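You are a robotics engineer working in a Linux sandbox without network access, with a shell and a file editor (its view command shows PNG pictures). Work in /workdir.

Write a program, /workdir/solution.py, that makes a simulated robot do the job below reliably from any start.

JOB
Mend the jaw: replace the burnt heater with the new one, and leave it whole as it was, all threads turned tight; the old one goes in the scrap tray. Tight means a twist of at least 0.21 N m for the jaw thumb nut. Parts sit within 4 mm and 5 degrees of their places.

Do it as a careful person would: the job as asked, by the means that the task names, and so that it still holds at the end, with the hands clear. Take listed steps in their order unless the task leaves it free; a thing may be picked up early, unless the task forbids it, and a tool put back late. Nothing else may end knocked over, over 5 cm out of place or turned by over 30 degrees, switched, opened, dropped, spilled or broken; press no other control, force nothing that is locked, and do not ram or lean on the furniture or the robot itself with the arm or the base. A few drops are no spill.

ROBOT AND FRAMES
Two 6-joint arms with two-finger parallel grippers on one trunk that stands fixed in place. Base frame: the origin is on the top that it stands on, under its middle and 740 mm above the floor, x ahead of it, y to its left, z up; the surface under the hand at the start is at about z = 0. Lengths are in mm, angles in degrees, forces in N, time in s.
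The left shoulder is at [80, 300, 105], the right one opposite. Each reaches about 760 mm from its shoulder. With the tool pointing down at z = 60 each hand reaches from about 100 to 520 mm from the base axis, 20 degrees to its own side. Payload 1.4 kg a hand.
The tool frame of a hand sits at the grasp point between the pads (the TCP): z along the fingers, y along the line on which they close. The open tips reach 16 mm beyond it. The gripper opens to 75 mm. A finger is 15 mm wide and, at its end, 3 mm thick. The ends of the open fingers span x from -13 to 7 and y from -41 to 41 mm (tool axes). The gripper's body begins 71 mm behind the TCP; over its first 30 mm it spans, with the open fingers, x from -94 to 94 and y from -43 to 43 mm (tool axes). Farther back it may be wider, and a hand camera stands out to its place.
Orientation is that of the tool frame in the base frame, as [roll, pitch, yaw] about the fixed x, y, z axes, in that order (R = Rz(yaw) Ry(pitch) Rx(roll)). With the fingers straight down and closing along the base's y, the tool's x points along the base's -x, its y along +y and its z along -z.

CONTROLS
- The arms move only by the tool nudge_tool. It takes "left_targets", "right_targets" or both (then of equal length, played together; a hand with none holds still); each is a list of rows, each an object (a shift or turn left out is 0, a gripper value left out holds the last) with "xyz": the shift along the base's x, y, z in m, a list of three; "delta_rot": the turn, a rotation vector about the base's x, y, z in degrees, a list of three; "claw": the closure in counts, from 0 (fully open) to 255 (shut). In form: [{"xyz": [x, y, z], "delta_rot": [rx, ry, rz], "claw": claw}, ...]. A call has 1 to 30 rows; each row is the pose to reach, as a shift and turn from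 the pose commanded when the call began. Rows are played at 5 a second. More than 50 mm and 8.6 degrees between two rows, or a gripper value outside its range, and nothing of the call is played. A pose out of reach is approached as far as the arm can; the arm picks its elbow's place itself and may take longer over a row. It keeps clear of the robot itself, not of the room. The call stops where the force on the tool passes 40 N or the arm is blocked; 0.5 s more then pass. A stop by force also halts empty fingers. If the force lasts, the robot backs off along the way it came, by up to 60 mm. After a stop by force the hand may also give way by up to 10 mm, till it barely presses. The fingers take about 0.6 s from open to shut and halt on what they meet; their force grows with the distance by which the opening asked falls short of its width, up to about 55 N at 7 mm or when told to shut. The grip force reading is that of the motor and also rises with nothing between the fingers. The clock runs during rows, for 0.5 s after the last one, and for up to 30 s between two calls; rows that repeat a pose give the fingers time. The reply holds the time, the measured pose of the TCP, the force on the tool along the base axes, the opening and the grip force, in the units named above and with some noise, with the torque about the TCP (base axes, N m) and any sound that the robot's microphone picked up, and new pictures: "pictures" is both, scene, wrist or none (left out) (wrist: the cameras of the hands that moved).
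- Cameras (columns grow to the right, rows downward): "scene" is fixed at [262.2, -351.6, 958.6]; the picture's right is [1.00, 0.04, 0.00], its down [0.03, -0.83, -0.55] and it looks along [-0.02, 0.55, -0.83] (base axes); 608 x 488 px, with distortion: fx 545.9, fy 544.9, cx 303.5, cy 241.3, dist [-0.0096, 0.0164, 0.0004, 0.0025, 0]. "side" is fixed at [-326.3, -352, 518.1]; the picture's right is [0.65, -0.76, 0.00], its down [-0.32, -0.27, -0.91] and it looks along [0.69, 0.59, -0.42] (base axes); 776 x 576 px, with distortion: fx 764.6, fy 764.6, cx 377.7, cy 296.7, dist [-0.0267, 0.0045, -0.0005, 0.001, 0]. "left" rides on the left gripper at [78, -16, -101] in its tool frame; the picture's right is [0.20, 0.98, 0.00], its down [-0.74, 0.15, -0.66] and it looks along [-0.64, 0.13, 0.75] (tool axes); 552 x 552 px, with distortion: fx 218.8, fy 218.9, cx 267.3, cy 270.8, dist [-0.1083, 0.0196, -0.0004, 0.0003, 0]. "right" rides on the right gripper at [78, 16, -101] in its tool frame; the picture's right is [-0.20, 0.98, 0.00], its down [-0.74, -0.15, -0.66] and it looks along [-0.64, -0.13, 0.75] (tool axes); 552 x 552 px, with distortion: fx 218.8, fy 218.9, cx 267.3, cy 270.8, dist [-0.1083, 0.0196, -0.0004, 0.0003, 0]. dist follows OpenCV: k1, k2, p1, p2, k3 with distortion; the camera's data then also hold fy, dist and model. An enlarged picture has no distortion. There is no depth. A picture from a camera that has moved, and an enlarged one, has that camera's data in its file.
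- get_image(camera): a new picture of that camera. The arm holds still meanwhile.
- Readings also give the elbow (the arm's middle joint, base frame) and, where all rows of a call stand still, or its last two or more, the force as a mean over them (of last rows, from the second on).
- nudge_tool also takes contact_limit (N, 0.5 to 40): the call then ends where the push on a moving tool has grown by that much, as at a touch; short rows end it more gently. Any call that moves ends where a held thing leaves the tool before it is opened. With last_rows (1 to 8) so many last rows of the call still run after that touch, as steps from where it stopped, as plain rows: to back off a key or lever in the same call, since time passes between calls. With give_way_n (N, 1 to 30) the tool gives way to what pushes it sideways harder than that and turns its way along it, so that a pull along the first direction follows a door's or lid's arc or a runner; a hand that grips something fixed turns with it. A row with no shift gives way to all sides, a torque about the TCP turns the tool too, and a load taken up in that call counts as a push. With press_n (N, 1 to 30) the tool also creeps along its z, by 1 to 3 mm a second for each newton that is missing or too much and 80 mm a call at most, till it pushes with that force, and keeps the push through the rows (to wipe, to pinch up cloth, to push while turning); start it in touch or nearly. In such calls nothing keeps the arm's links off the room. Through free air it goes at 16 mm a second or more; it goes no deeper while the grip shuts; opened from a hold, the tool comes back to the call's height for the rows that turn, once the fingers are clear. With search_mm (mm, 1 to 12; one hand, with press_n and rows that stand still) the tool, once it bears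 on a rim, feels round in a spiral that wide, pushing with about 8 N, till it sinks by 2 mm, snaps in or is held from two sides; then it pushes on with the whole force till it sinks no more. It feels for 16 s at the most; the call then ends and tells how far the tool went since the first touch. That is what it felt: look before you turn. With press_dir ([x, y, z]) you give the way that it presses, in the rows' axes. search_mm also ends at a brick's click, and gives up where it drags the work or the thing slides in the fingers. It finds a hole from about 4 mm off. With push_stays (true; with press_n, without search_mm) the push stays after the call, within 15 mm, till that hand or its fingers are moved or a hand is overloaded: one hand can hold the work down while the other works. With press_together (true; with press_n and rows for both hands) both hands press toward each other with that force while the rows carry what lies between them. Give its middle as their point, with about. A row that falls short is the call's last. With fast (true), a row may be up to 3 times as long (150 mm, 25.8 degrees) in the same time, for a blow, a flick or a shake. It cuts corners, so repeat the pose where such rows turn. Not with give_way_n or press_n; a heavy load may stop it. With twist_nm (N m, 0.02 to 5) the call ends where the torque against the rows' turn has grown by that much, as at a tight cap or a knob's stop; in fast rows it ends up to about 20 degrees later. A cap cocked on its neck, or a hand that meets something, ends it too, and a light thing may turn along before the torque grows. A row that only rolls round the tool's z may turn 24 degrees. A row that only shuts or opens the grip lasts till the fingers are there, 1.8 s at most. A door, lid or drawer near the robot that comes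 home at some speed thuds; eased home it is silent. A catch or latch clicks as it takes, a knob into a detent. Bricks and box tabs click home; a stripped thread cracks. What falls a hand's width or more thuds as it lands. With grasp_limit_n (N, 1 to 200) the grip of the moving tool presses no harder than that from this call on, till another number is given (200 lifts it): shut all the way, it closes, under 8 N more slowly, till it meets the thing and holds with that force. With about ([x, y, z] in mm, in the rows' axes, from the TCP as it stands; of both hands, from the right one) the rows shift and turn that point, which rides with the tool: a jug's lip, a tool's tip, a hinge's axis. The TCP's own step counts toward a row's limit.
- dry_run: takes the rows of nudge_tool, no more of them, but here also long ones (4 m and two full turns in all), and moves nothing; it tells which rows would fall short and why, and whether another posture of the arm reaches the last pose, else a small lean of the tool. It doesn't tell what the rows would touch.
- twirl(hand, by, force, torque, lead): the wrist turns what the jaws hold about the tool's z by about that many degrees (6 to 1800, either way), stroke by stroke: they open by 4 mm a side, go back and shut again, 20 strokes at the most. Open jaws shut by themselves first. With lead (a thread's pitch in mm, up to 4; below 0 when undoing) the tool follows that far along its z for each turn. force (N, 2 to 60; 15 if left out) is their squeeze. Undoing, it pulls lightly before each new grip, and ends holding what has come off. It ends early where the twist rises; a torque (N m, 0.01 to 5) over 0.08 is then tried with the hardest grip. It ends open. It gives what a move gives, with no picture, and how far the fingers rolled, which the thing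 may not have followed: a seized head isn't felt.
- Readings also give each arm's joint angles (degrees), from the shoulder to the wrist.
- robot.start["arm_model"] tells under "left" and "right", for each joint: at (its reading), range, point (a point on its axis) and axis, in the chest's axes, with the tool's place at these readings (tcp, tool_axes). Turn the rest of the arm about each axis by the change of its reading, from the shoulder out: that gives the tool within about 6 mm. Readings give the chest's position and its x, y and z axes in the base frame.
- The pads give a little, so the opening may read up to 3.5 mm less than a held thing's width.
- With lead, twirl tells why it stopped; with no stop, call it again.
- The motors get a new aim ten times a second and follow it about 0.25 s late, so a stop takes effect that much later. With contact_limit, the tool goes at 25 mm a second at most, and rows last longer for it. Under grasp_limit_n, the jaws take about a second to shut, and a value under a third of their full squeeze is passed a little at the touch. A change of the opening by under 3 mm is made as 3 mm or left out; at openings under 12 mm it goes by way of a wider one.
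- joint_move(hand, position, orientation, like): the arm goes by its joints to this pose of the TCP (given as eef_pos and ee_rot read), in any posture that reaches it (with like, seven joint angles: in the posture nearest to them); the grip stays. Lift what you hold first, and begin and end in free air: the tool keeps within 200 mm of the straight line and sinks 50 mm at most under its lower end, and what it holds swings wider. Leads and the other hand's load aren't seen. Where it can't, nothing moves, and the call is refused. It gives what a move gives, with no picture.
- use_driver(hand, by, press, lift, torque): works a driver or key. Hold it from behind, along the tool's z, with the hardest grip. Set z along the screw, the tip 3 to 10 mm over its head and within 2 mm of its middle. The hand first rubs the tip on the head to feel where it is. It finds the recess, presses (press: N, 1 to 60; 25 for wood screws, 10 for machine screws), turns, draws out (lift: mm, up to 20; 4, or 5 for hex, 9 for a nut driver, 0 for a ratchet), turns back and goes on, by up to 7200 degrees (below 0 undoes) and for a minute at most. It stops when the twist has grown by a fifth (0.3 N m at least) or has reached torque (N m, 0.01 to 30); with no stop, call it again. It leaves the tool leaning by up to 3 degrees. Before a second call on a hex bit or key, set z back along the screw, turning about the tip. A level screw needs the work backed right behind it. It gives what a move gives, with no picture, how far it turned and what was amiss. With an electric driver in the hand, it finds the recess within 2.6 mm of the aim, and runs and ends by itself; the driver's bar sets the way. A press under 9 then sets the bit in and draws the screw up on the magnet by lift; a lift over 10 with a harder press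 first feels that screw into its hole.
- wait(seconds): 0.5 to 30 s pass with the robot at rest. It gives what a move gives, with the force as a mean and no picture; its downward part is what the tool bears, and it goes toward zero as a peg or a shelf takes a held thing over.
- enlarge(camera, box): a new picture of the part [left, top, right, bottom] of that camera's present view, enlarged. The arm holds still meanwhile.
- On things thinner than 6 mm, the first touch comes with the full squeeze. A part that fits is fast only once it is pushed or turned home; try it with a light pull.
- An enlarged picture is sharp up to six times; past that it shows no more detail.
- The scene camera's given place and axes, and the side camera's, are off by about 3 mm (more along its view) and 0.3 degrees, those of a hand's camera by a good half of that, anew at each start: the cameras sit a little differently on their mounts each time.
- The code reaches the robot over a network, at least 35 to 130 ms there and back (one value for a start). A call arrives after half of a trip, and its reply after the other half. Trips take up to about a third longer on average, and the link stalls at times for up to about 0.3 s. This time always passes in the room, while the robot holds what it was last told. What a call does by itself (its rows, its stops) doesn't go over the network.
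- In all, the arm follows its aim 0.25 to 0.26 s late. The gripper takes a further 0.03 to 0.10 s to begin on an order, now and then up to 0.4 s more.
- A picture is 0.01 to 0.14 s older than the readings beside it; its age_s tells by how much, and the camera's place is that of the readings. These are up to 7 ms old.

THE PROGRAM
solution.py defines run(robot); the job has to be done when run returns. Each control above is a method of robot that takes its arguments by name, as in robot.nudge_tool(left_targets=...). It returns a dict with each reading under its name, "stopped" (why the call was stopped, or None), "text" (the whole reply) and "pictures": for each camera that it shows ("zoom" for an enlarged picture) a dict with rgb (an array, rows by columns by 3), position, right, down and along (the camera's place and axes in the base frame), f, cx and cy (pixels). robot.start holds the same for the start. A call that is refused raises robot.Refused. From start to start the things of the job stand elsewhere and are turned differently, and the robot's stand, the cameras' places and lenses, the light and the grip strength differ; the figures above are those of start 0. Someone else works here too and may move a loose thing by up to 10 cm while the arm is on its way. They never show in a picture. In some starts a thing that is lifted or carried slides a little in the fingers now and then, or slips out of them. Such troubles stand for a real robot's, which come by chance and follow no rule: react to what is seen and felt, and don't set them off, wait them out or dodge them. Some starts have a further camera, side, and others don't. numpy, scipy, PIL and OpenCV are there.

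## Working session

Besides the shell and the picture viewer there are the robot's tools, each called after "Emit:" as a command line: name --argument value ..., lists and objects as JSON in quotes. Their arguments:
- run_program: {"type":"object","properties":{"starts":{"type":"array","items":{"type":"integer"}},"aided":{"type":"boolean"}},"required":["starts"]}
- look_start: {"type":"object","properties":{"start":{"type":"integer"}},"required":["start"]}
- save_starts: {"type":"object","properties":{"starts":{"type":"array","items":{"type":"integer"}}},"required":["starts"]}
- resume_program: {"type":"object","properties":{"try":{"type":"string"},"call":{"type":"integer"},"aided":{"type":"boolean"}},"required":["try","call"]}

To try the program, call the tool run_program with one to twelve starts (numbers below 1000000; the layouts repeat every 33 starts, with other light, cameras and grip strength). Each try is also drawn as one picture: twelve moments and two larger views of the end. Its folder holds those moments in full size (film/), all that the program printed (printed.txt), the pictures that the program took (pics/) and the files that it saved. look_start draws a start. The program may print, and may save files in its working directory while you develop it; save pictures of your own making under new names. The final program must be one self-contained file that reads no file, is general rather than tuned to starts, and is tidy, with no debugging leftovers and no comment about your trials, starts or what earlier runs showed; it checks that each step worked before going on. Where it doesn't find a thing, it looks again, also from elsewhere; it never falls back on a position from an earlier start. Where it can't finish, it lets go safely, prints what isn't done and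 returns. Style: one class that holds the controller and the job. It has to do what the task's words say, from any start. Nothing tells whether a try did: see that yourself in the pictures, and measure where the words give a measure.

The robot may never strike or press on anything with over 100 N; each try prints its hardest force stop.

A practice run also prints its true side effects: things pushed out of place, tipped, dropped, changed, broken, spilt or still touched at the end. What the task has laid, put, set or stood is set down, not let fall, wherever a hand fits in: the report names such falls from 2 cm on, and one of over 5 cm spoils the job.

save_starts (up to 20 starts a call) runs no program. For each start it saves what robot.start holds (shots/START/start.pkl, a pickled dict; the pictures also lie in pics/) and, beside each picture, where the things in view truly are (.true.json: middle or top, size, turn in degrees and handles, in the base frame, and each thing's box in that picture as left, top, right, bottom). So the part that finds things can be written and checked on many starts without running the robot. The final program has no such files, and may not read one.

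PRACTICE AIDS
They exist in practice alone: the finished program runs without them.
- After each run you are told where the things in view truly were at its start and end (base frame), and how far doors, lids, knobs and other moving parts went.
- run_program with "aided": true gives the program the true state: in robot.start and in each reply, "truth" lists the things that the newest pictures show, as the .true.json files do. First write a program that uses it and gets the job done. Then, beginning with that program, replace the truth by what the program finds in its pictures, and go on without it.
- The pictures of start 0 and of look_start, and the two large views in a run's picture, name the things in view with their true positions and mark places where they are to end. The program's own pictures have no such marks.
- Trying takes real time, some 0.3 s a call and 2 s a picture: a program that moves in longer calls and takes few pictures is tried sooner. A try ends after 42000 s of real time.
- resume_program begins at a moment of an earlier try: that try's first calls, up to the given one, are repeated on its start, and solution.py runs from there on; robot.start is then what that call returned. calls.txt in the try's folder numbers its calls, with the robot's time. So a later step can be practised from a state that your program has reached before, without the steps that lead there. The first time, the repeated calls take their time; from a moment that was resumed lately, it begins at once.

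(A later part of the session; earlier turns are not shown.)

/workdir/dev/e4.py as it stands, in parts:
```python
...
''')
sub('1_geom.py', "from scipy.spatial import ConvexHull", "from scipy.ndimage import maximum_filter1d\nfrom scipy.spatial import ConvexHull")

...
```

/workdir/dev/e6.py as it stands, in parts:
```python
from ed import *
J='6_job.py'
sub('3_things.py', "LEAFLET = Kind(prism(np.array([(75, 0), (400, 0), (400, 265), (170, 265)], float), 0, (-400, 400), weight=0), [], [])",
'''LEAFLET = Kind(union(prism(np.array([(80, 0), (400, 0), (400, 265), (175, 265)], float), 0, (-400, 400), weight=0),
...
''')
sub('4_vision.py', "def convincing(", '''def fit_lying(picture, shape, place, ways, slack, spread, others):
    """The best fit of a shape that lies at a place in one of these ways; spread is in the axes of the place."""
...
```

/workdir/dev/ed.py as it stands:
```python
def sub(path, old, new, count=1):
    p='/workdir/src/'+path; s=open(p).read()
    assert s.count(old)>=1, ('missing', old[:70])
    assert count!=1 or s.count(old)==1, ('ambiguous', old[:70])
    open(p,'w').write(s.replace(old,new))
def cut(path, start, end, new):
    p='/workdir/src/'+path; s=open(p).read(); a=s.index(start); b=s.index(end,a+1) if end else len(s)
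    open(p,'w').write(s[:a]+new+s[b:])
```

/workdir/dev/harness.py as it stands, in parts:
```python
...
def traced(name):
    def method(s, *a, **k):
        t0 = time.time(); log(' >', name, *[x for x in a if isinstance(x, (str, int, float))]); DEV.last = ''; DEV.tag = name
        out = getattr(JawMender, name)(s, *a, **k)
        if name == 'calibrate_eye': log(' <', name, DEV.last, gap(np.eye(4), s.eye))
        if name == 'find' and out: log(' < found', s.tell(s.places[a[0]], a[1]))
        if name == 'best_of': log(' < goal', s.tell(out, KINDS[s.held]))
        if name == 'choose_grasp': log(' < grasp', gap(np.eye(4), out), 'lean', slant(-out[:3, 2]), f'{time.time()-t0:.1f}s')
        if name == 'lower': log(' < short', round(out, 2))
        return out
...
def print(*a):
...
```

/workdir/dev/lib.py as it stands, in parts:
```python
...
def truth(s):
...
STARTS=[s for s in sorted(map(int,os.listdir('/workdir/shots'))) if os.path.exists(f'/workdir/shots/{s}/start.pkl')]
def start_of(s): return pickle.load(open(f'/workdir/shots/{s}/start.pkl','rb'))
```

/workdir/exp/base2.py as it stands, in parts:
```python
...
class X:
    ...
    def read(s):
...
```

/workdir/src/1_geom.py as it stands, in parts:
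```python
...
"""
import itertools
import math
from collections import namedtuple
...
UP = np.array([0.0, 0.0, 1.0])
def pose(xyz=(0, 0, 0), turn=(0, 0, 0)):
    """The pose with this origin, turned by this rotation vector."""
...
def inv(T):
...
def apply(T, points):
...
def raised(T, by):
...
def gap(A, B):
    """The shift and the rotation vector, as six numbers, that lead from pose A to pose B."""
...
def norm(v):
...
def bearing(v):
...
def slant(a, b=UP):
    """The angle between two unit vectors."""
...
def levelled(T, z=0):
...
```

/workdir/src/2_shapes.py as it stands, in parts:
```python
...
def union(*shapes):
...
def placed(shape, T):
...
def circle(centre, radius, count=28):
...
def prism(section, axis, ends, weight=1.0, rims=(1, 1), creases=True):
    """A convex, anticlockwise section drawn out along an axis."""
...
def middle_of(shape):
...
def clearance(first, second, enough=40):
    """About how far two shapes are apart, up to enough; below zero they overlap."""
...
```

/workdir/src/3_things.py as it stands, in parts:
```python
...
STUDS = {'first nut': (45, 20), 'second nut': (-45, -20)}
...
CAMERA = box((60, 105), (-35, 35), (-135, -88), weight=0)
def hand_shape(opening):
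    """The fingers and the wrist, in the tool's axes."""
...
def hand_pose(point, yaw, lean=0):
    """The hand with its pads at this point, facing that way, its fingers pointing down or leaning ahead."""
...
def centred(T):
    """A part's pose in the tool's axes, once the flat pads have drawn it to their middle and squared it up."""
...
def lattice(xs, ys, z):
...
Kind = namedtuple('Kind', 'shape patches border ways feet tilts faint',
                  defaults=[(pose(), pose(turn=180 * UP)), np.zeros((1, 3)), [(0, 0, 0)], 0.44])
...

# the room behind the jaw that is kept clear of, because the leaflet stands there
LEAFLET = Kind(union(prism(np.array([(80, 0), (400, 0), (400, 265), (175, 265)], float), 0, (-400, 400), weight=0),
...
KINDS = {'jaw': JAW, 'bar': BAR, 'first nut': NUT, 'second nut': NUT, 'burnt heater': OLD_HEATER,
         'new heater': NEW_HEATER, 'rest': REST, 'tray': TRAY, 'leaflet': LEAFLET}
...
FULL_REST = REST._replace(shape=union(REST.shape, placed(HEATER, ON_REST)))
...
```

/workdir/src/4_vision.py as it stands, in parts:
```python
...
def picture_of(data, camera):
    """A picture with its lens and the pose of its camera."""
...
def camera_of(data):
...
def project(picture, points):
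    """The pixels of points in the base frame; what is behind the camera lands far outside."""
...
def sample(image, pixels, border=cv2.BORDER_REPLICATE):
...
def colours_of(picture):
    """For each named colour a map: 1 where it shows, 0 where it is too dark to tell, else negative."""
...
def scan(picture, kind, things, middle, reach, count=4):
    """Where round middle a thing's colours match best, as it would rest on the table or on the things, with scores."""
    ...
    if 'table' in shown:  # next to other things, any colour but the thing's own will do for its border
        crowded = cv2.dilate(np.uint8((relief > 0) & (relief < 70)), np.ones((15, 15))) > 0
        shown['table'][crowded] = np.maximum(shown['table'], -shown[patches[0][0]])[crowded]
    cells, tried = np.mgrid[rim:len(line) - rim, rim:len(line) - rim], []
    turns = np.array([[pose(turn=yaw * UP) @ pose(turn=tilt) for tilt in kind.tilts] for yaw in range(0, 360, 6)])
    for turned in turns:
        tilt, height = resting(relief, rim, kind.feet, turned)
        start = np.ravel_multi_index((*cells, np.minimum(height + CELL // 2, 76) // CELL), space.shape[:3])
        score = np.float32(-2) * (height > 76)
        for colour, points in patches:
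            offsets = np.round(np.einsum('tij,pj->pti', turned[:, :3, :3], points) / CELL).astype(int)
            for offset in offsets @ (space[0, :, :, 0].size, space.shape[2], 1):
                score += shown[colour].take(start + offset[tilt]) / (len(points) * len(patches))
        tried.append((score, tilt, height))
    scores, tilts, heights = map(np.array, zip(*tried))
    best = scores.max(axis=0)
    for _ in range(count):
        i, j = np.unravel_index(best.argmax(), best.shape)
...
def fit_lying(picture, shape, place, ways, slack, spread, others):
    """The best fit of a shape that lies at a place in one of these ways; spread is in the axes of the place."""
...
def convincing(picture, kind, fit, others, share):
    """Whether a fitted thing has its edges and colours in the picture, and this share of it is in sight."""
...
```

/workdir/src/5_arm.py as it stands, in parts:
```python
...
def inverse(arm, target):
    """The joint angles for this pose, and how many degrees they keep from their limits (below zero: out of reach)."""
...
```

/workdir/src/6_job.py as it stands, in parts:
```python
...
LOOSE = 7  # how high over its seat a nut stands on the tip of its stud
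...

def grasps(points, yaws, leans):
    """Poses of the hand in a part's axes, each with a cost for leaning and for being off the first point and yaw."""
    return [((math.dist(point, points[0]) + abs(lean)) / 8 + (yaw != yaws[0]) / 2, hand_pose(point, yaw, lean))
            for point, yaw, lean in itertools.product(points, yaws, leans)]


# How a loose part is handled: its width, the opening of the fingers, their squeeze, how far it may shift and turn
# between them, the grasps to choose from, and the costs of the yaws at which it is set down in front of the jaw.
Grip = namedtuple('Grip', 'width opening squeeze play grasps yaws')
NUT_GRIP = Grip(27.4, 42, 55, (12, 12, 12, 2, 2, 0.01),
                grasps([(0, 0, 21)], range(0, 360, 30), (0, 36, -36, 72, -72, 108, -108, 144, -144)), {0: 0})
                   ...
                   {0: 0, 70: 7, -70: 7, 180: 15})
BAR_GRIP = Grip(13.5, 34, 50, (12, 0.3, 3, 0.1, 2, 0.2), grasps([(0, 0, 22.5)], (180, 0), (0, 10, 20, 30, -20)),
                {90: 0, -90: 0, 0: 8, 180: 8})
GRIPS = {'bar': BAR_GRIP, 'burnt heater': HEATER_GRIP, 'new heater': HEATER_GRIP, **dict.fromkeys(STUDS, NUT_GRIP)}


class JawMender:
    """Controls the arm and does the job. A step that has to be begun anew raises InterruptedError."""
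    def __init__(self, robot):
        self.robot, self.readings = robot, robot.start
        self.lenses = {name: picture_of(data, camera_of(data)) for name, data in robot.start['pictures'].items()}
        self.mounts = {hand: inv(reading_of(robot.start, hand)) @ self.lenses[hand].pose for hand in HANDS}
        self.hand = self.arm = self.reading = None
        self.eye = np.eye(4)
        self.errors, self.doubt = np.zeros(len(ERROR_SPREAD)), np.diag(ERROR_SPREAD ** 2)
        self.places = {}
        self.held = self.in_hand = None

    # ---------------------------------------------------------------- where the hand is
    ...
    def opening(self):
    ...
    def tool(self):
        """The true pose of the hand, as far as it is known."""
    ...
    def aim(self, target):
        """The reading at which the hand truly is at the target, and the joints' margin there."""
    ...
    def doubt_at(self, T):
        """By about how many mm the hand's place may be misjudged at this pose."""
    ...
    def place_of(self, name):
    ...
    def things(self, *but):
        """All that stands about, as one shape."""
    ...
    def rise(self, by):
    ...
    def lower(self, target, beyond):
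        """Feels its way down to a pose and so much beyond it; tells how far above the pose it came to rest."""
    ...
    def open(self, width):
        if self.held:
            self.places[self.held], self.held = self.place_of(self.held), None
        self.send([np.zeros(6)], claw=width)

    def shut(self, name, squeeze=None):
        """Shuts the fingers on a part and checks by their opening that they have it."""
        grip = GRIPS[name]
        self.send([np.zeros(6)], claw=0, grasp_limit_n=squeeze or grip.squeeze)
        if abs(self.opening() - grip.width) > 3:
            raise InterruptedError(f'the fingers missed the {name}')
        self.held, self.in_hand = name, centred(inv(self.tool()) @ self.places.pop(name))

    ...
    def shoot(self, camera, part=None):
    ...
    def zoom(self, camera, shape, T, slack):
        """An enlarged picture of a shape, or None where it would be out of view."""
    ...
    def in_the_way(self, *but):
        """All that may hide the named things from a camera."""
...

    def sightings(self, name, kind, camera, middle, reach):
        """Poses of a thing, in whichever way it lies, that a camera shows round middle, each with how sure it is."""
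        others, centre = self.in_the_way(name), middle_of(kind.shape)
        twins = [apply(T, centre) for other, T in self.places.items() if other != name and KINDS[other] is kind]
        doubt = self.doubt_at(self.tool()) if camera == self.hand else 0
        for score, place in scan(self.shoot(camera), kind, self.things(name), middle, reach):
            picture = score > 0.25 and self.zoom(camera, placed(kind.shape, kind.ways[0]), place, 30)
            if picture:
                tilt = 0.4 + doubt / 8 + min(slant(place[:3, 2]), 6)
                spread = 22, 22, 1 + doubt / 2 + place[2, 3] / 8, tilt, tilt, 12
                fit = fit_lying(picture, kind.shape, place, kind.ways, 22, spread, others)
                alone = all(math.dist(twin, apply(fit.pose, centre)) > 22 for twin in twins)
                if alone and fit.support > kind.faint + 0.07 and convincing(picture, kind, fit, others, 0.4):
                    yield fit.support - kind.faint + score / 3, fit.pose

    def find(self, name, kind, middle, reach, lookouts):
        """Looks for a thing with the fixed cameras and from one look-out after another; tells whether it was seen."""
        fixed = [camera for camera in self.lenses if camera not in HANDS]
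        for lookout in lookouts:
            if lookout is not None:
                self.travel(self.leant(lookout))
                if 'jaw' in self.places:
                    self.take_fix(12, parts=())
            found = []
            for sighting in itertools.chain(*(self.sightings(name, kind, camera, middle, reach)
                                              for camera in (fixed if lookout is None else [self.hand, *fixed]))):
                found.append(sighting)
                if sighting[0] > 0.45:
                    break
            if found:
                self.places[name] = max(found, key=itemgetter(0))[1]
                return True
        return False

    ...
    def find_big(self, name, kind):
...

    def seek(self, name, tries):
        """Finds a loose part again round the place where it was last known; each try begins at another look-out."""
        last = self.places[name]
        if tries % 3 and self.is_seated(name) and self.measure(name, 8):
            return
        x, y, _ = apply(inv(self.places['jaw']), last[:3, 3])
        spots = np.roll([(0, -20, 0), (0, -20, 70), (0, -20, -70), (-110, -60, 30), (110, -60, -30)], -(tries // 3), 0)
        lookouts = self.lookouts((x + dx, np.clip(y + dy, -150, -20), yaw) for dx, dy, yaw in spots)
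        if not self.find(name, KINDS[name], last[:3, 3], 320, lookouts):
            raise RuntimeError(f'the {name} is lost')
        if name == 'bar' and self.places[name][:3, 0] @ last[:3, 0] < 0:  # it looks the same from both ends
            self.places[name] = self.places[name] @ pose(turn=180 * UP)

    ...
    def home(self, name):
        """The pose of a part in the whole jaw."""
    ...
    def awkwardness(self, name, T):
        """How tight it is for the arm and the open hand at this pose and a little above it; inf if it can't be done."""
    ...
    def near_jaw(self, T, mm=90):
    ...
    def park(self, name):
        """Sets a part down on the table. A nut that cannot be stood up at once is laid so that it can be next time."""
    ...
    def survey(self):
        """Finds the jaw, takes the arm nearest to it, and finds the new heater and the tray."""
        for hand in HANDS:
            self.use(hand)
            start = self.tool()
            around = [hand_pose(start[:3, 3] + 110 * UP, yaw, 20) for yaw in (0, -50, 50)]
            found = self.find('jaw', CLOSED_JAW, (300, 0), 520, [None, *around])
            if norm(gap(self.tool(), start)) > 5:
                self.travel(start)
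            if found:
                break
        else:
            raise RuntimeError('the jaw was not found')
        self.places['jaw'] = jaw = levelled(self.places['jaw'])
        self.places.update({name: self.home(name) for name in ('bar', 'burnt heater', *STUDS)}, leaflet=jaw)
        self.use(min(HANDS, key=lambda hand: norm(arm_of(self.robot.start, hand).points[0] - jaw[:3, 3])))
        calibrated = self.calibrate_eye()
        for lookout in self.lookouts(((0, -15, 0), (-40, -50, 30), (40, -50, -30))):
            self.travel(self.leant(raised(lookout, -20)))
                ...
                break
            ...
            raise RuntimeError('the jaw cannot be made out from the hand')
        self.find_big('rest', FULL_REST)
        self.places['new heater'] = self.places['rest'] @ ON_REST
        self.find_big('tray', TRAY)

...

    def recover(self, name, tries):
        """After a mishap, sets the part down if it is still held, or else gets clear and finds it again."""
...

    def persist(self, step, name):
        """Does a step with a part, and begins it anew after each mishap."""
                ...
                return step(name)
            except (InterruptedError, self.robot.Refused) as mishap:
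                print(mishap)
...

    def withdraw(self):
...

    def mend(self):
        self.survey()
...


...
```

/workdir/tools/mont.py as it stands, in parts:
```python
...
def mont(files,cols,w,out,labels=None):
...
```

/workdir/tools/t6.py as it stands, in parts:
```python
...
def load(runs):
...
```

```bash
cd /workdir && cat > dev/t_grasp.py <<'EOF'
from lib import *
def job_of(run,k):
    calls,st=pickle.load(open(glob.glob(f'/workdir/runs/{run}*/ckpt_{k}.pkl')[0],'rb'))
    j=JawMender.__new__(JawMender); vars(j).update(st)
    angles=inverse(j.arm,j.reading)[0]; full=np.zeros(7); full[j.arm.used]=angles
    j.readings={f'{j.hand}_joint angles':full,f'{j.hand}_gripper_width':34}
    return j
if __name__=='__main__':
    j=job_of('025_start2',4)
    jaw=j.places['jaw']
    j.places['bar']=jaw@pose((-4.54,4.28,54.94),(-10.86,-2.54,-24.58))
    for c,g in BAR_GRIP.grasps:
        T=j.places['bar']@g
        body=placed(union(hand_shape(34),CAMERA),T)
        print(round(c,1),'slant',round(slant(-T[:3,2])),'margin',round(j.aim(T)[1]),round(j.aim(raised(T,30))[1]),{n:round(clearance(body,placed(KINDS[n].shape,P),15)) for n,P in j.places.items() if n!='bar'}, j.awkwardness('bar',T))
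EOF
cd dev && python t_grasp.py
```

```text
0.0 slant 11 margin 2 -5 {'jaw': 15, 'burnt heater': 15, 'leaflet': 15, 'rest': 15, 'new heater': 15, 'tray': 15, 'first nut': 15, 'second nut': 15} inf
1.2 slant 11 margin 3 -3 {'jaw': 15, 'burnt heater': 15, 'leaflet': 15, 'rest': 15, 'new heater': 15, 'tray': 15, 'first nut': 15, 'second nut': 15} inf
2.5 slant 18 margin 4 -3 {'jaw': 15, 'burnt heater': 14, 'leaflet': 15, 'rest': 15, 'new heater': 15, 'tray': 15, 'first nut': 15, 'second nut': 15} inf
3.8 slant 27 margin 5 -2 {'jaw': 13, 'burnt heater': 13, 'leaflet': 15, 'rest': 15, 'new heater': 15, 'tray': 15, 'first nut': 15, 'second nut': 15} inf
2.5 slant 27 margin -3 -9 {'jaw': 15, 'burnt heater': 15, 'leaflet': 3, 'rest': 15, 'new heater': 15, 'tray': 15, 'first nut': 15, 'second nut': 15} inf
0.5 slant 11 margin 3 -4 {'jaw': 15, 'burnt heater': 15, 'leaflet': 15, 'rest': 15, 'new heater': 15, 'tray': 15, 'first nut': 15, 'second nut': 15} inf
1.8 slant 18 margin 0 -7 {'jaw': 15, 'burnt heater': 15, 'leaflet': 15, 'rest': 15, 'new heater': 15, 'tray': 15, 'first nut': 15, 'second nut': 15} inf
3.0 slant 27 margin -4 -11 {'jaw': 15, 'burnt heater': 13, 'leaflet': 15, 'rest': 15, 'new heater': 15, 'tray': 15, 'first nut': 15, 'second nut': 15} inf
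4.2 slant 36 margin -8 -15 {'jaw': 15, 'burnt heater': 12, 'leaflet': 7, 'rest': 15, 'new heater': 15, 'tray': 15, 'first nut': 15, 'second nut': 15} inf
3.0 slant 18 margin 6 -1 {'jaw': 11, 'burnt heater': 15, 'leaflet': 15, 'rest': 15, 'new heater': 15, 'tray': 15, 'first nut': 15, 'second nut': 15} inf
```

```bash
cd /workdir/dev && cat > t_leaf.py <<'EOF'
from lib import *
ims=[];labs=[]
for s in STARTS[:34]:
    T=truth(s); st=start_of(s); d=st['pictures']['scene']; p=picture_of(d,camera_of(d))
    names=list(T); jn=[n for n in names if 'jaw' in n and 'nut' not in n and 'bar' not in n]
    bar=[n for n in names if 'bar' in n][0]; rest=[n for n in names if 'rest' in n][0]
    jaw=T[bar]
    if apply(inv(jaw),T[rest][:3,3])[0]<0: jaw=jaw@pose(turn=180*UP)
    L=inv(jaw)@T['leaflet']
    ys=np.arange(60,260,4); xs=np.arange(-120,121,30)
    pts=apply(jaw,lattice(xs,ys,0)); C=colours_of(p)
    tab=sample(C['table'],project(p,pts).reshape(len(xs),len(ys),2)); pale=sample(C['pale'],project(p,pts).reshape(len(xs),len(ys),2))
    first=[ys[np.argmax(np.r_[r[:-1]>0.5,True])] for r in pale]
    share=(tab<0).mean(0)
    print(s,'leaflet',L[:2,3].round(),round(bearing(L[:,0])),'foot~',round(L[1,3]-96),'pale',first,'share',ys[np.argmax(np.r_[share[:-1]>0.5,True])])
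    if len(ims)<6 and s%3==0:
        im=cv2.resize(p.rgb[:,:,::-1],None,fx=1.5,fy=1.5)
        for u in project(p,pts[::3]): cv2.circle(im,tuple((u*1.5).astype(int)),1,(255,0,255),-1)
        ims.append(im);labs.append(str(s))
mont(ims,3,600,'/workdir/view/m1.png',labs)
EOF
python t_leaf.py | sed 's/np.int64//g'
```

```text
Traceback (most recent call last):
  File "/workdir/dev/t_leaf.py", line 6, in <module>
    bar=[n for n in names if 'bar' in n][0]; rest=[n for n in names if 'rest' in n][0]
                                                  ~~~~~~~~~~~~~~~~~~~~~~~~~~~~~~~~~^^^
IndexError: list index out of range
```

View /workdir/view/m1.png

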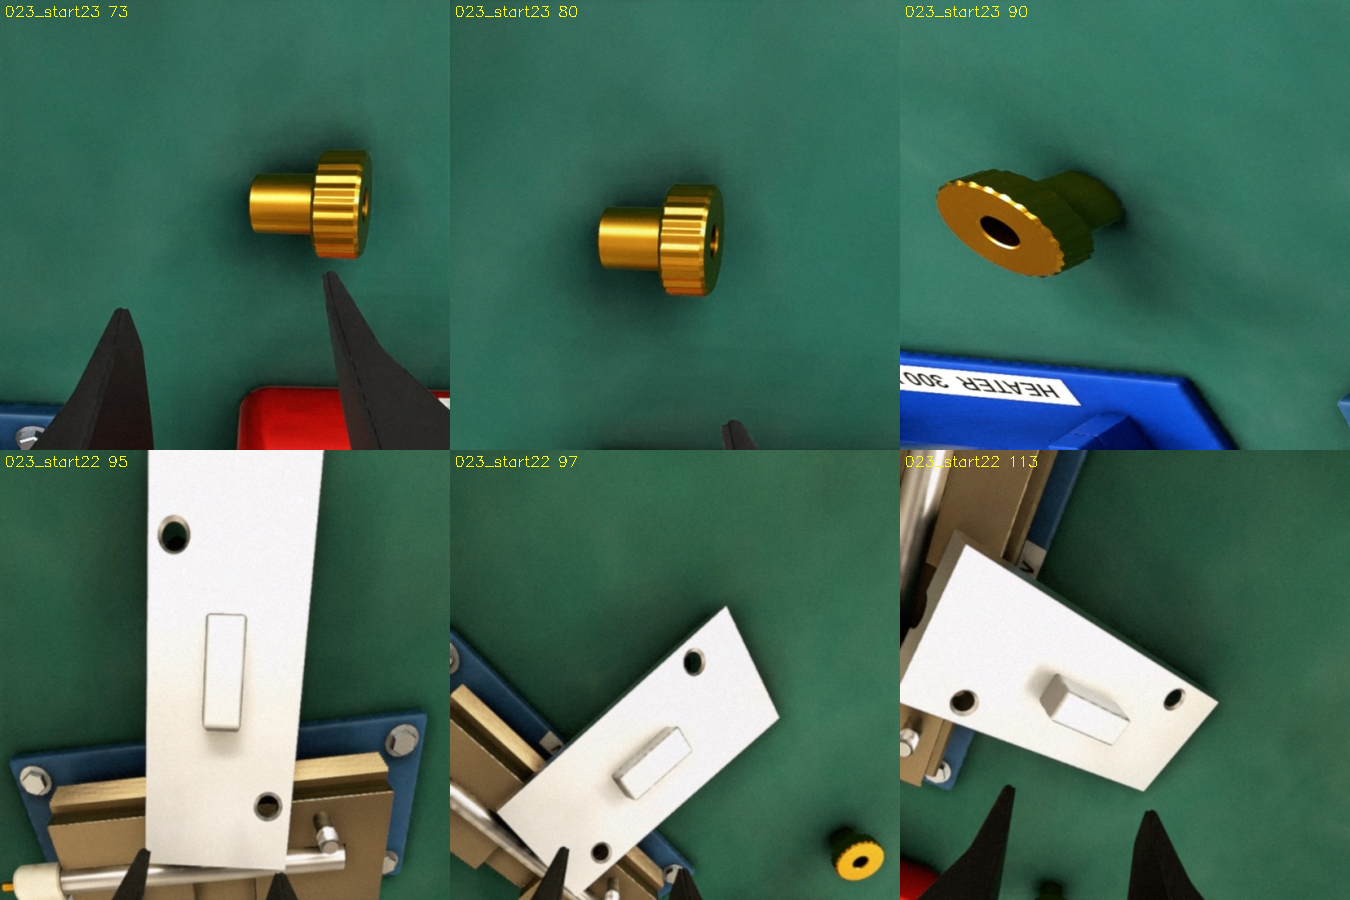

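```bash
cd /workdir/dev && python - <<'EOF'
s=open('t_leaf.py').read()
s=s.replace("rest=[n for n in names if 'rest' in n][0]","rest=[n for n in names if 'new' in n][0]")
open('t_leaf.py','w').write(s)
EOF
python t_leaf.py | sed 's/np.int64//g'
```

```text
0 leaflet [ 66. 272.] 16 foot~ 176 pale [(124), (128), (136), (144), (152), (164), (172), (180), (188)] share 152
1 leaflet [ -4. 197.] -1 foot~ 101 pale [(108), (108), (108), (104), (60), (64), (60), (72), (60)] share 60
2 leaflet [ 41. 209.] -9 foot~ 113 pale [(140), (136), (132), (128), (124), (120), (112), (108), (104)] share 120
3 leaflet [ 82. 211.] 1 foot~ 115 pale [(96), (100), (100), (100), (104), (104), (104), (104), (104)] share 100
4 leaflet [ 81. 216.] 4 foot~ 120 pale [(116), (84), (68), (156), (76), (72), (72), (72), (76)] share 60
5 leaflet [-124.  200.] 6 foot~ 104 pale [(112), (116), (120), (124), (60), (88), (60), (60), (60)] share 60
6 leaflet [ 20. 267.] 0 foot~ 171 pale [(60), (60), (60), (60), (84), (244), (208), (180), (180)] share 60
7 leaflet [-10. 208.] 11 foot~ 112 pale [(88), (96), (100), (60), (60), (60), (60), (132), (140)] share 60
8 leaflet [-20. 267.] 5 foot~ 171 pale [(164), (168), (168), (172), (176), (176), (180), (180), (184)] share 172
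9 leaflet [ 95. 170.] 1 foot~ 74 pale [(64), (68), (68), (68), (72), (72), (72), (72), (72)] share 68
10 leaflet [100. 264.] -4 foot~ 168 pale [(180), (176), (172), (172), (168), (168), (164), (164), (160)] share 172
11 leaflet [ 42. 253.] -1 foot~ 157 pale [(156), (156), (156), (156), (156), (152), (152), (152), (152)] share 156
12 leaflet [ 69. 250.] 4 foot~ 154 pale [(144), (148), (152), (156), (60), (72), (80), (60), (60)] share 60
13 leaflet [ 19. 265.] 4 foot~ 169 pale [(164), (168), (168), (172), (172), (176), (176), (180), (180)] share 172
14 leaflet [-71. 185.] -3 foot~ 89 pale [(84), (84), (84), (80), (80), (80), (76), (76), (76)] share 80
15 leaflet [ 64. 240.] 18 foot~ 144 pale [(84), (88), (100), (108), (120), (128), (140), (148), (160)] share 120
17 leaflet [ 23. 281.] -7 foot~ 185 pale [(196), (192), (188), (184), (184), (180), (176), (172), (168)] share 184
18 leaflet [ 93. 240.] 4 foot~ 144 pale [(124), (256), (256), (256), (256), (256), (176), (144), (144)] share 128
19 leaflet [-13. 245.] -20 foot~ 149 pale [(184), (172), (164), (152), (140), (132), (120), (108), (100)] share 140
20 leaflet [ 84. 244.] 1 foot~ 148 pale [(144), (144), (144), (144), (144), (144), (148), (148), (148)] share 144
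21 leaflet [ 84. 217.] -10 foot~ 121 pale [(160), (156), (148), (144), (140), (132), (128), (124), (116)] share 136
22 leaflet [-61. 240.] 11 foot~ 144 pale [(136), (140), (148), (152), (160), (164), (168), (160), (144)] share 152
23 leaflet [ -4. 200.] -3 foot~ 104 pale [(116), (116), (112), (112), (60), (68), (60), (108), (108)] share 60
24 leaflet [ 48. 242.] 12 foot~ 146 pale [(108), (112), (120), (60), (60), (60), (60), (152), (160)] share 60
25 leaflet [-112.  226.] -10 foot~ 130 pale [(140), (136), (128), (124), (120), (116), (112), (108), (140)] share 124
26 leaflet [-65. 225.] -14 foot~ 129 pale [(140), (132), (128), (120), (112), (104), (100), (88), (144)] share 124
27 leaflet [ 40. 216.] 15 foot~ 120 pale [(80), (88), (96), (104), (112), (120), (128), (136), (144)] share 112
28 leaflet [ 76. 224.] 6 foot~ 128 pale [(144), (124), (128), (128), (60), (96), (60), (60), (60)] share 64
29 leaflet [ -5. 276.] -14 foot~ 180 pale [(212), (204), (196), (188), (180), (172), (168), (160), (152)] share 180
30 leaflet [  6. 276.] 1 foot~ 180 pale [(60), (60), (60), (184), (60), (184), (188), (188), (188)] share 60
31 leaflet [-16. 209.] -10 foot~ 113 pale [(92), (116), (104), (92), (92), (156), (92), (92), (92)] share 60
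32 leaflet [-10. 246.] 17 foot~ 150 pale [(120), (132), (140), (148), (156), (168), (176), (184), (196)] share 156
33 leaflet [ 66. 272.] 16 foot~ 176 pale [(128), (136), (144), (152), (160), (168), (176), (188), (196)] share 160
34 leaflet [ -4. 197.] -1 foot~ 101 pale [(104), (104), (104), (104), (104), (104), (104), (104), (104)] share 104
```

View /workdir/view/m1.png

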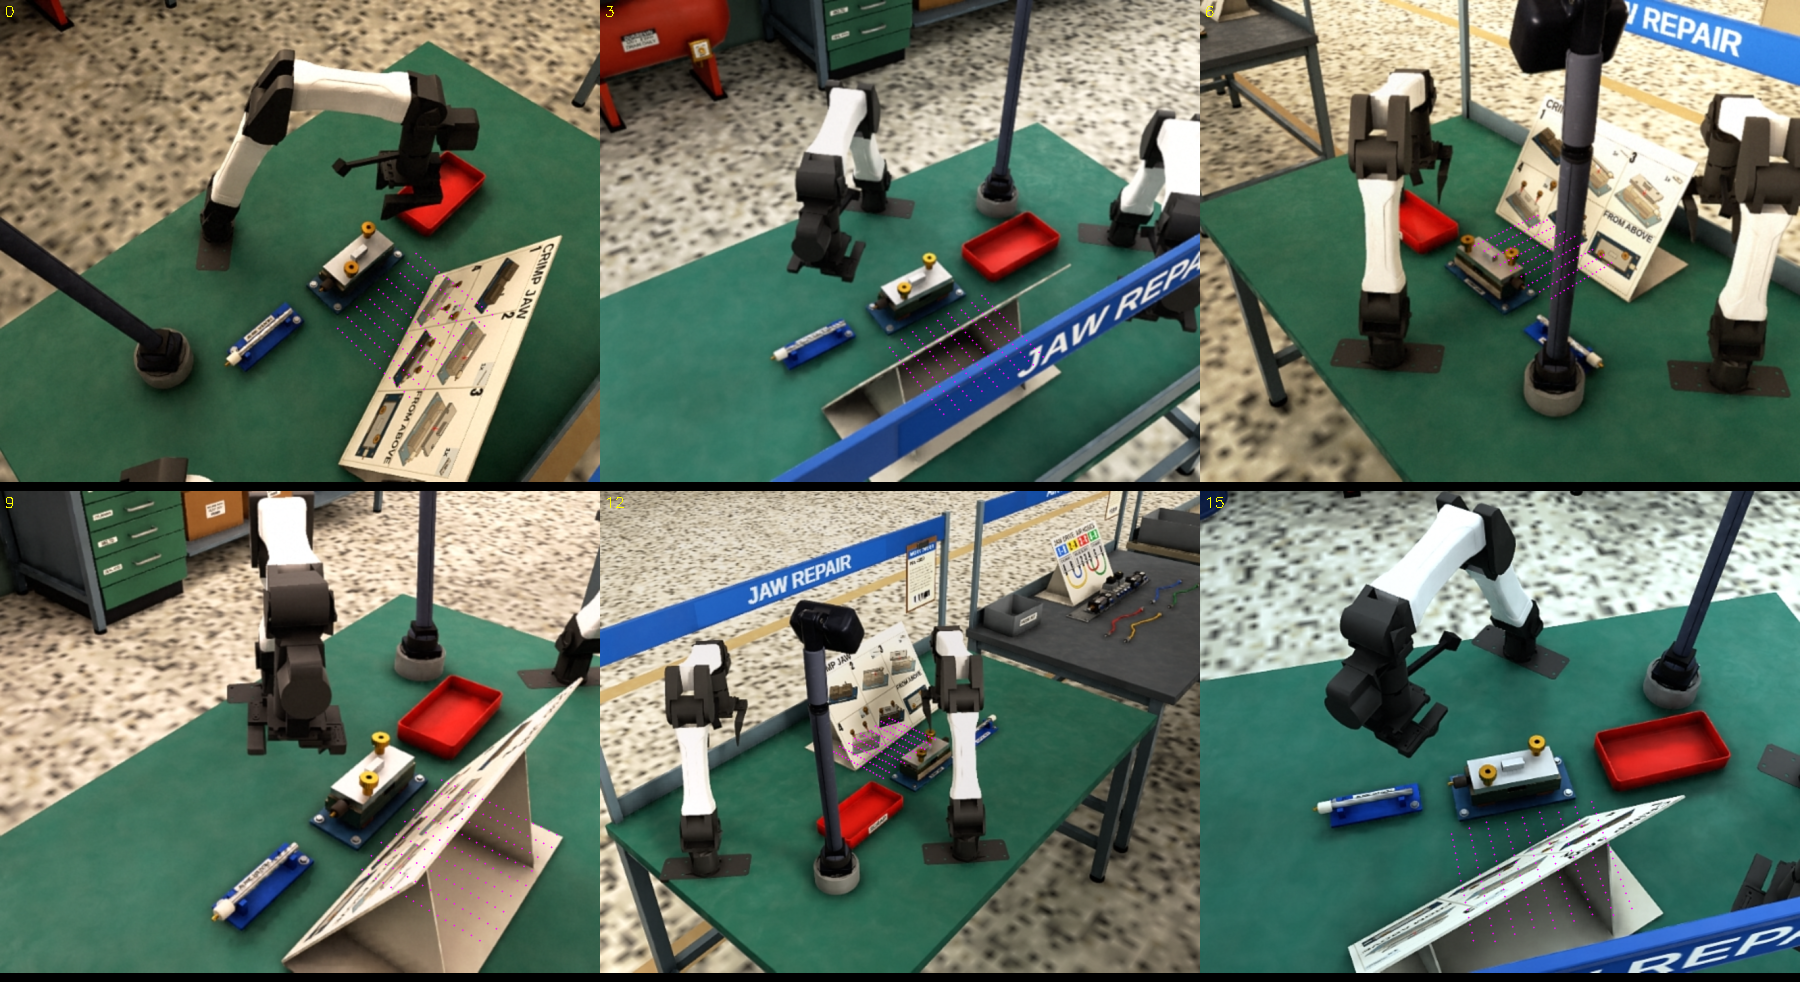

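```bash
cd /workdir && cp -r src old/src_025 && cat > dev/e8.py <<'EOF'
from ed import *
J='6_job.py'; T='3_things.py'; V='4_vision.py'
cut(T,"# the room behind the jaw","KINDS =","""# the room that is kept clear of behind the leaflet's foot
LEAFLET = Kind(prism(np.array([(0, 0), (300, 0), (300, 265), (95, 265)], float), 0, (-400, 400), weight=0), [], [])

""")
sub(V,"        score = np.float32(-2) * (height > 76)\n","        score = np.float32(np.linalg.norm(kind.tilts, axis=1) / -300)[tilt] - np.float32(2) * (height > 76)\n")
cut(J,"def grasps(","# How a loose part",'''def grasps(points, yaws, leans, rolls=(0,)):
    """Poses of the hand in a part's axes, each with a cost for tilting and for being off the first point and yaw."""
    return [((math.dist(point, points[0]) + abs(lean)) / 8 + abs(roll) / 3 + (yaw != yaws[0]) / 2,
             pose(point, (roll, 0, 0)) @ hand_pose((0, 0, 0), yaw, lean))
            for point, yaw, lean, roll in itertools.product(points, yaws, leans, rolls)]


''')
cut(J,"BAR_GRIP =","GRIPS =",'''BAR_GRIP = Grip(13.5, 34, 50, (12, 0.3, 3, 0.1, 2, 0.2),
                grasps([(0, 0, 22.5)], (180, 0), (0, 10, 20, 30, -20), (0, 12, -12, 24, -24)),
                {90: 0, -90: 0, 0: 8, 180: 8})
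''')
sub(J,"        self.places = {}\n","        self.places = {}\n        self.leads = {}  # for a part that is sought: where it was lost, and then the sightings that led to nothing\n")
sub(J,"        self.held, self.in_hand = name, centred(","        self.leads.pop(name, None)\n        self.held, self.in_hand = name, centred(")
cut(J,"    def sightings(","    def find(",'''    def sightings(self, name, kind, camera, middle, reach):
        """Poses of a thing, in whichever way it lies, that a camera shows round middle, each with how sure it is."""
        others, centre = self.in_the_way(name), middle_of(kind.shape)
        twins = [apply(T, centre) for other, T in self.places.items() if other != name and KINDS[other] is kind]
        vain = [apply(T, centre) for T in self.leads.get(name, [])[1:]]
        doubt = self.doubt_at(self.tool()) if camera == self.hand else 0
        for score, place in scan(self.shoot(camera), kind, self.things(name, 'leaflet'), middle, reach):
            picture = score > 0.25 and self.zoom(camera, placed(kind.shape, kind.ways[0]), place, 30)
            for guess in ([place, levelled(place)] if place[2, 3] else [place]) if picture else []:
                tilt = 0.4 + doubt / 8 + min(guess[2, 3], 6)
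                spread = 22, 22, 1 + doubt / 2 + guess[2, 3] / 8, tilt, tilt, 12
                fit = fit_lying(picture, kind.shape, guess, kind.ways, 22, spread, others)
                at = apply(fit.pose, centre)
                alone = all(math.dist(twin, at) > 22 for twin in twins)
                if alone and fit.support > kind.faint + 0.07 and convincing(picture, kind, fit, others, 0.4):
                    doubts = sum(math.dist(lead, at) < 20 for lead in vain) / 10 + slant(guess[:3, 2]) / 300
                    yield fit.support - kind.faint + score / 3 - doubts, fit.pose

''')
sub(J,"    def seek(self, name, tries):",'''    def find_leaflet(self):
        """Takes the leaflet to stand where the table that shows behind the jaw ends."""
        picture, jaw, ys = self.shoot(self.hand), self.places['jaw'], np.arange(80, 220, 4)
        pixels = project(picture, apply(jaw, lattice(range(-120, 121, 15), ys, 0))).reshape(-1, len(ys), 2)
        ends = (ys * (sample(colours_of(picture)['table'], pixels) > 0.5)).max(axis=1, initial=ys[0])
        self.places['leaflet'] = jaw @ pose((0, np.quantile(ends, 0.25), 0))

    def seek(self, name, tries):''')
sub(J,'''        """Finds a loose part again round the place where it was last known; each try begins at another look-out."""
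        last = self.places[name]
''','''        """Finds a loose part again round the place where it was lost; each try begins at another look-out."""
        self.leads.setdefault(name, []).append(self.places[name])
        last = self.leads[name][0]
''')
sub(J,", leaflet=jaw)",")")
sub(J,"        self.find_big('rest', FULL_REST)\n","        self.find_leaflet()\n        self.find_big('rest', FULL_REST)\n")
cut(J,"    def mend(self):",None,'''    def give_up(self):
        """Sets down what is held, where it can, and takes the open hand away."""
        with contextlib.suppress(*self.mishaps):
            if self.held and self.near_jaw(self.tool(), 250) and not self.is_on_stud():
                self.park(self.held)
        with contextlib.suppress(*self.mishaps):
            if self.held:
                self.lower(raised(self.tool(), -self.place_of(self.held)[2, 3]), 15)
            self.open(GRIPS['first nut'].opening)
            self.rise(50)

    def mend(self):
        """Does the steps in their order; where one fails, it tells what is left undone."""
        steps = [*((self.take_off, name) for name in (*STUDS, 'bar')), (self.scrap, 'burnt heater'),
                 (self.lay_in, 'new heater'), (self.close, 'bar'), *((self.screw_on, name) for name in STUDS)]
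        try:
            self.survey()
            while steps:
                self.persist(*steps[0])
                del steps[0]
            self.withdraw()
            print('The jaw is mended.')
        except (RuntimeError, *self.mishaps) as reason:
            print(f'The jaw is not mended: {reason}.')
            for step, name in steps:
                print(f"Not done: {step.__name__.replace('_', ' ')} ({name})")
            self.give_up()


def run(robot):
    JawMender(robot).mend()
''')
sub(J,"        self.hand = self.arm = self.reading = None\n","        self.mishaps = InterruptedError, robot.Refused\n        self.hand = self.arm = self.reading = None\n")
sub(J,"except (InterruptedError, self.robot.Refused) as mishap","except self.mishaps as mishap")
sub(J,"if self.held and self.near_jaw(self.tool(), 250) and not self.is_on_stud():","if self.held:")
sub('1_geom.py',"import itertools\n","import contextlib\nimport itertools\n")
EOF
cd dev && python e8.py && cd .. && grep -n "def unscrew" -A16 src/6_job.py | head -5
```

```text
536:    def unscrew(self, name):
537-        """Turns a nut until a light pull lifts it off its stud; ends holding it."""
538-        for _ in range(25):
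539-            height = self.straddle(name, -STROKE / 2)
540-            self.shut(name, None if height > 1 else 200)
```

```bash
cd /workdir && cat > dev/e9.py <<'EOF'
from ed import *
J='6_job.py'
cut(J,"    def recover(","    def persist(",'''    def is_carrying(self):
        """Whether the hand holds a part that is clear of its seat in the jaw."""
        return self.held and norm(gap(self.home(self.held), self.place_of(self.held))[:3]) > LOOSE + 1

    def recover(self, name, tries):
        """After a mishap, sets the part down if it is still carried, or else gets clear and finds it again."""
        if self.is_carrying():
            self.park(name)
        else:
            self.open(GRIPS[name].opening)
            self.rise(25)
            self.seek(name, tries)

''')
cut(J,"    def give_up(","    def mend(",'''    def give_up(self):
        """Sets down what is carried, in a free place or else right there, and takes the open hand away."""
        with contextlib.suppress(*self.mishaps):
            if self.is_carrying():
                self.park(self.held)
        with contextlib.suppress(*self.mishaps):
            if self.is_carrying():
                self.lower(raised(self.tool(), -self.place_of(self.held)[2, 3]), 15)
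            self.open(max(self.opening(), NUT_GRIP.opening))
            self.rise(50)

''')
sub(J,"        self.open(GRIPS['first nut'].opening)\n        self.rise(45)","        self.open(NUT_GRIP.opening)\n        self.rise(45)")
EOF
cd dev && python e9.py && cd .. && python - <<'EOF'
s=open('dev/harness.py').read()
s=s.replace("        if name == 'best_of':","        if name == 'find_leaflet': print('leaflet foot', s.J(s.places['leaflet'])[1, 3])\n        if name == 'best_of':")
open('dev/harness.py','w').write(s)
s=open('mk').read()
s=s.replace("fetch recover'","fetch recover find_leaflet give_up'")
open('mk','w').write(s)
EOF
./mk all
```

```text
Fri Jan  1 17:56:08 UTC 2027
```

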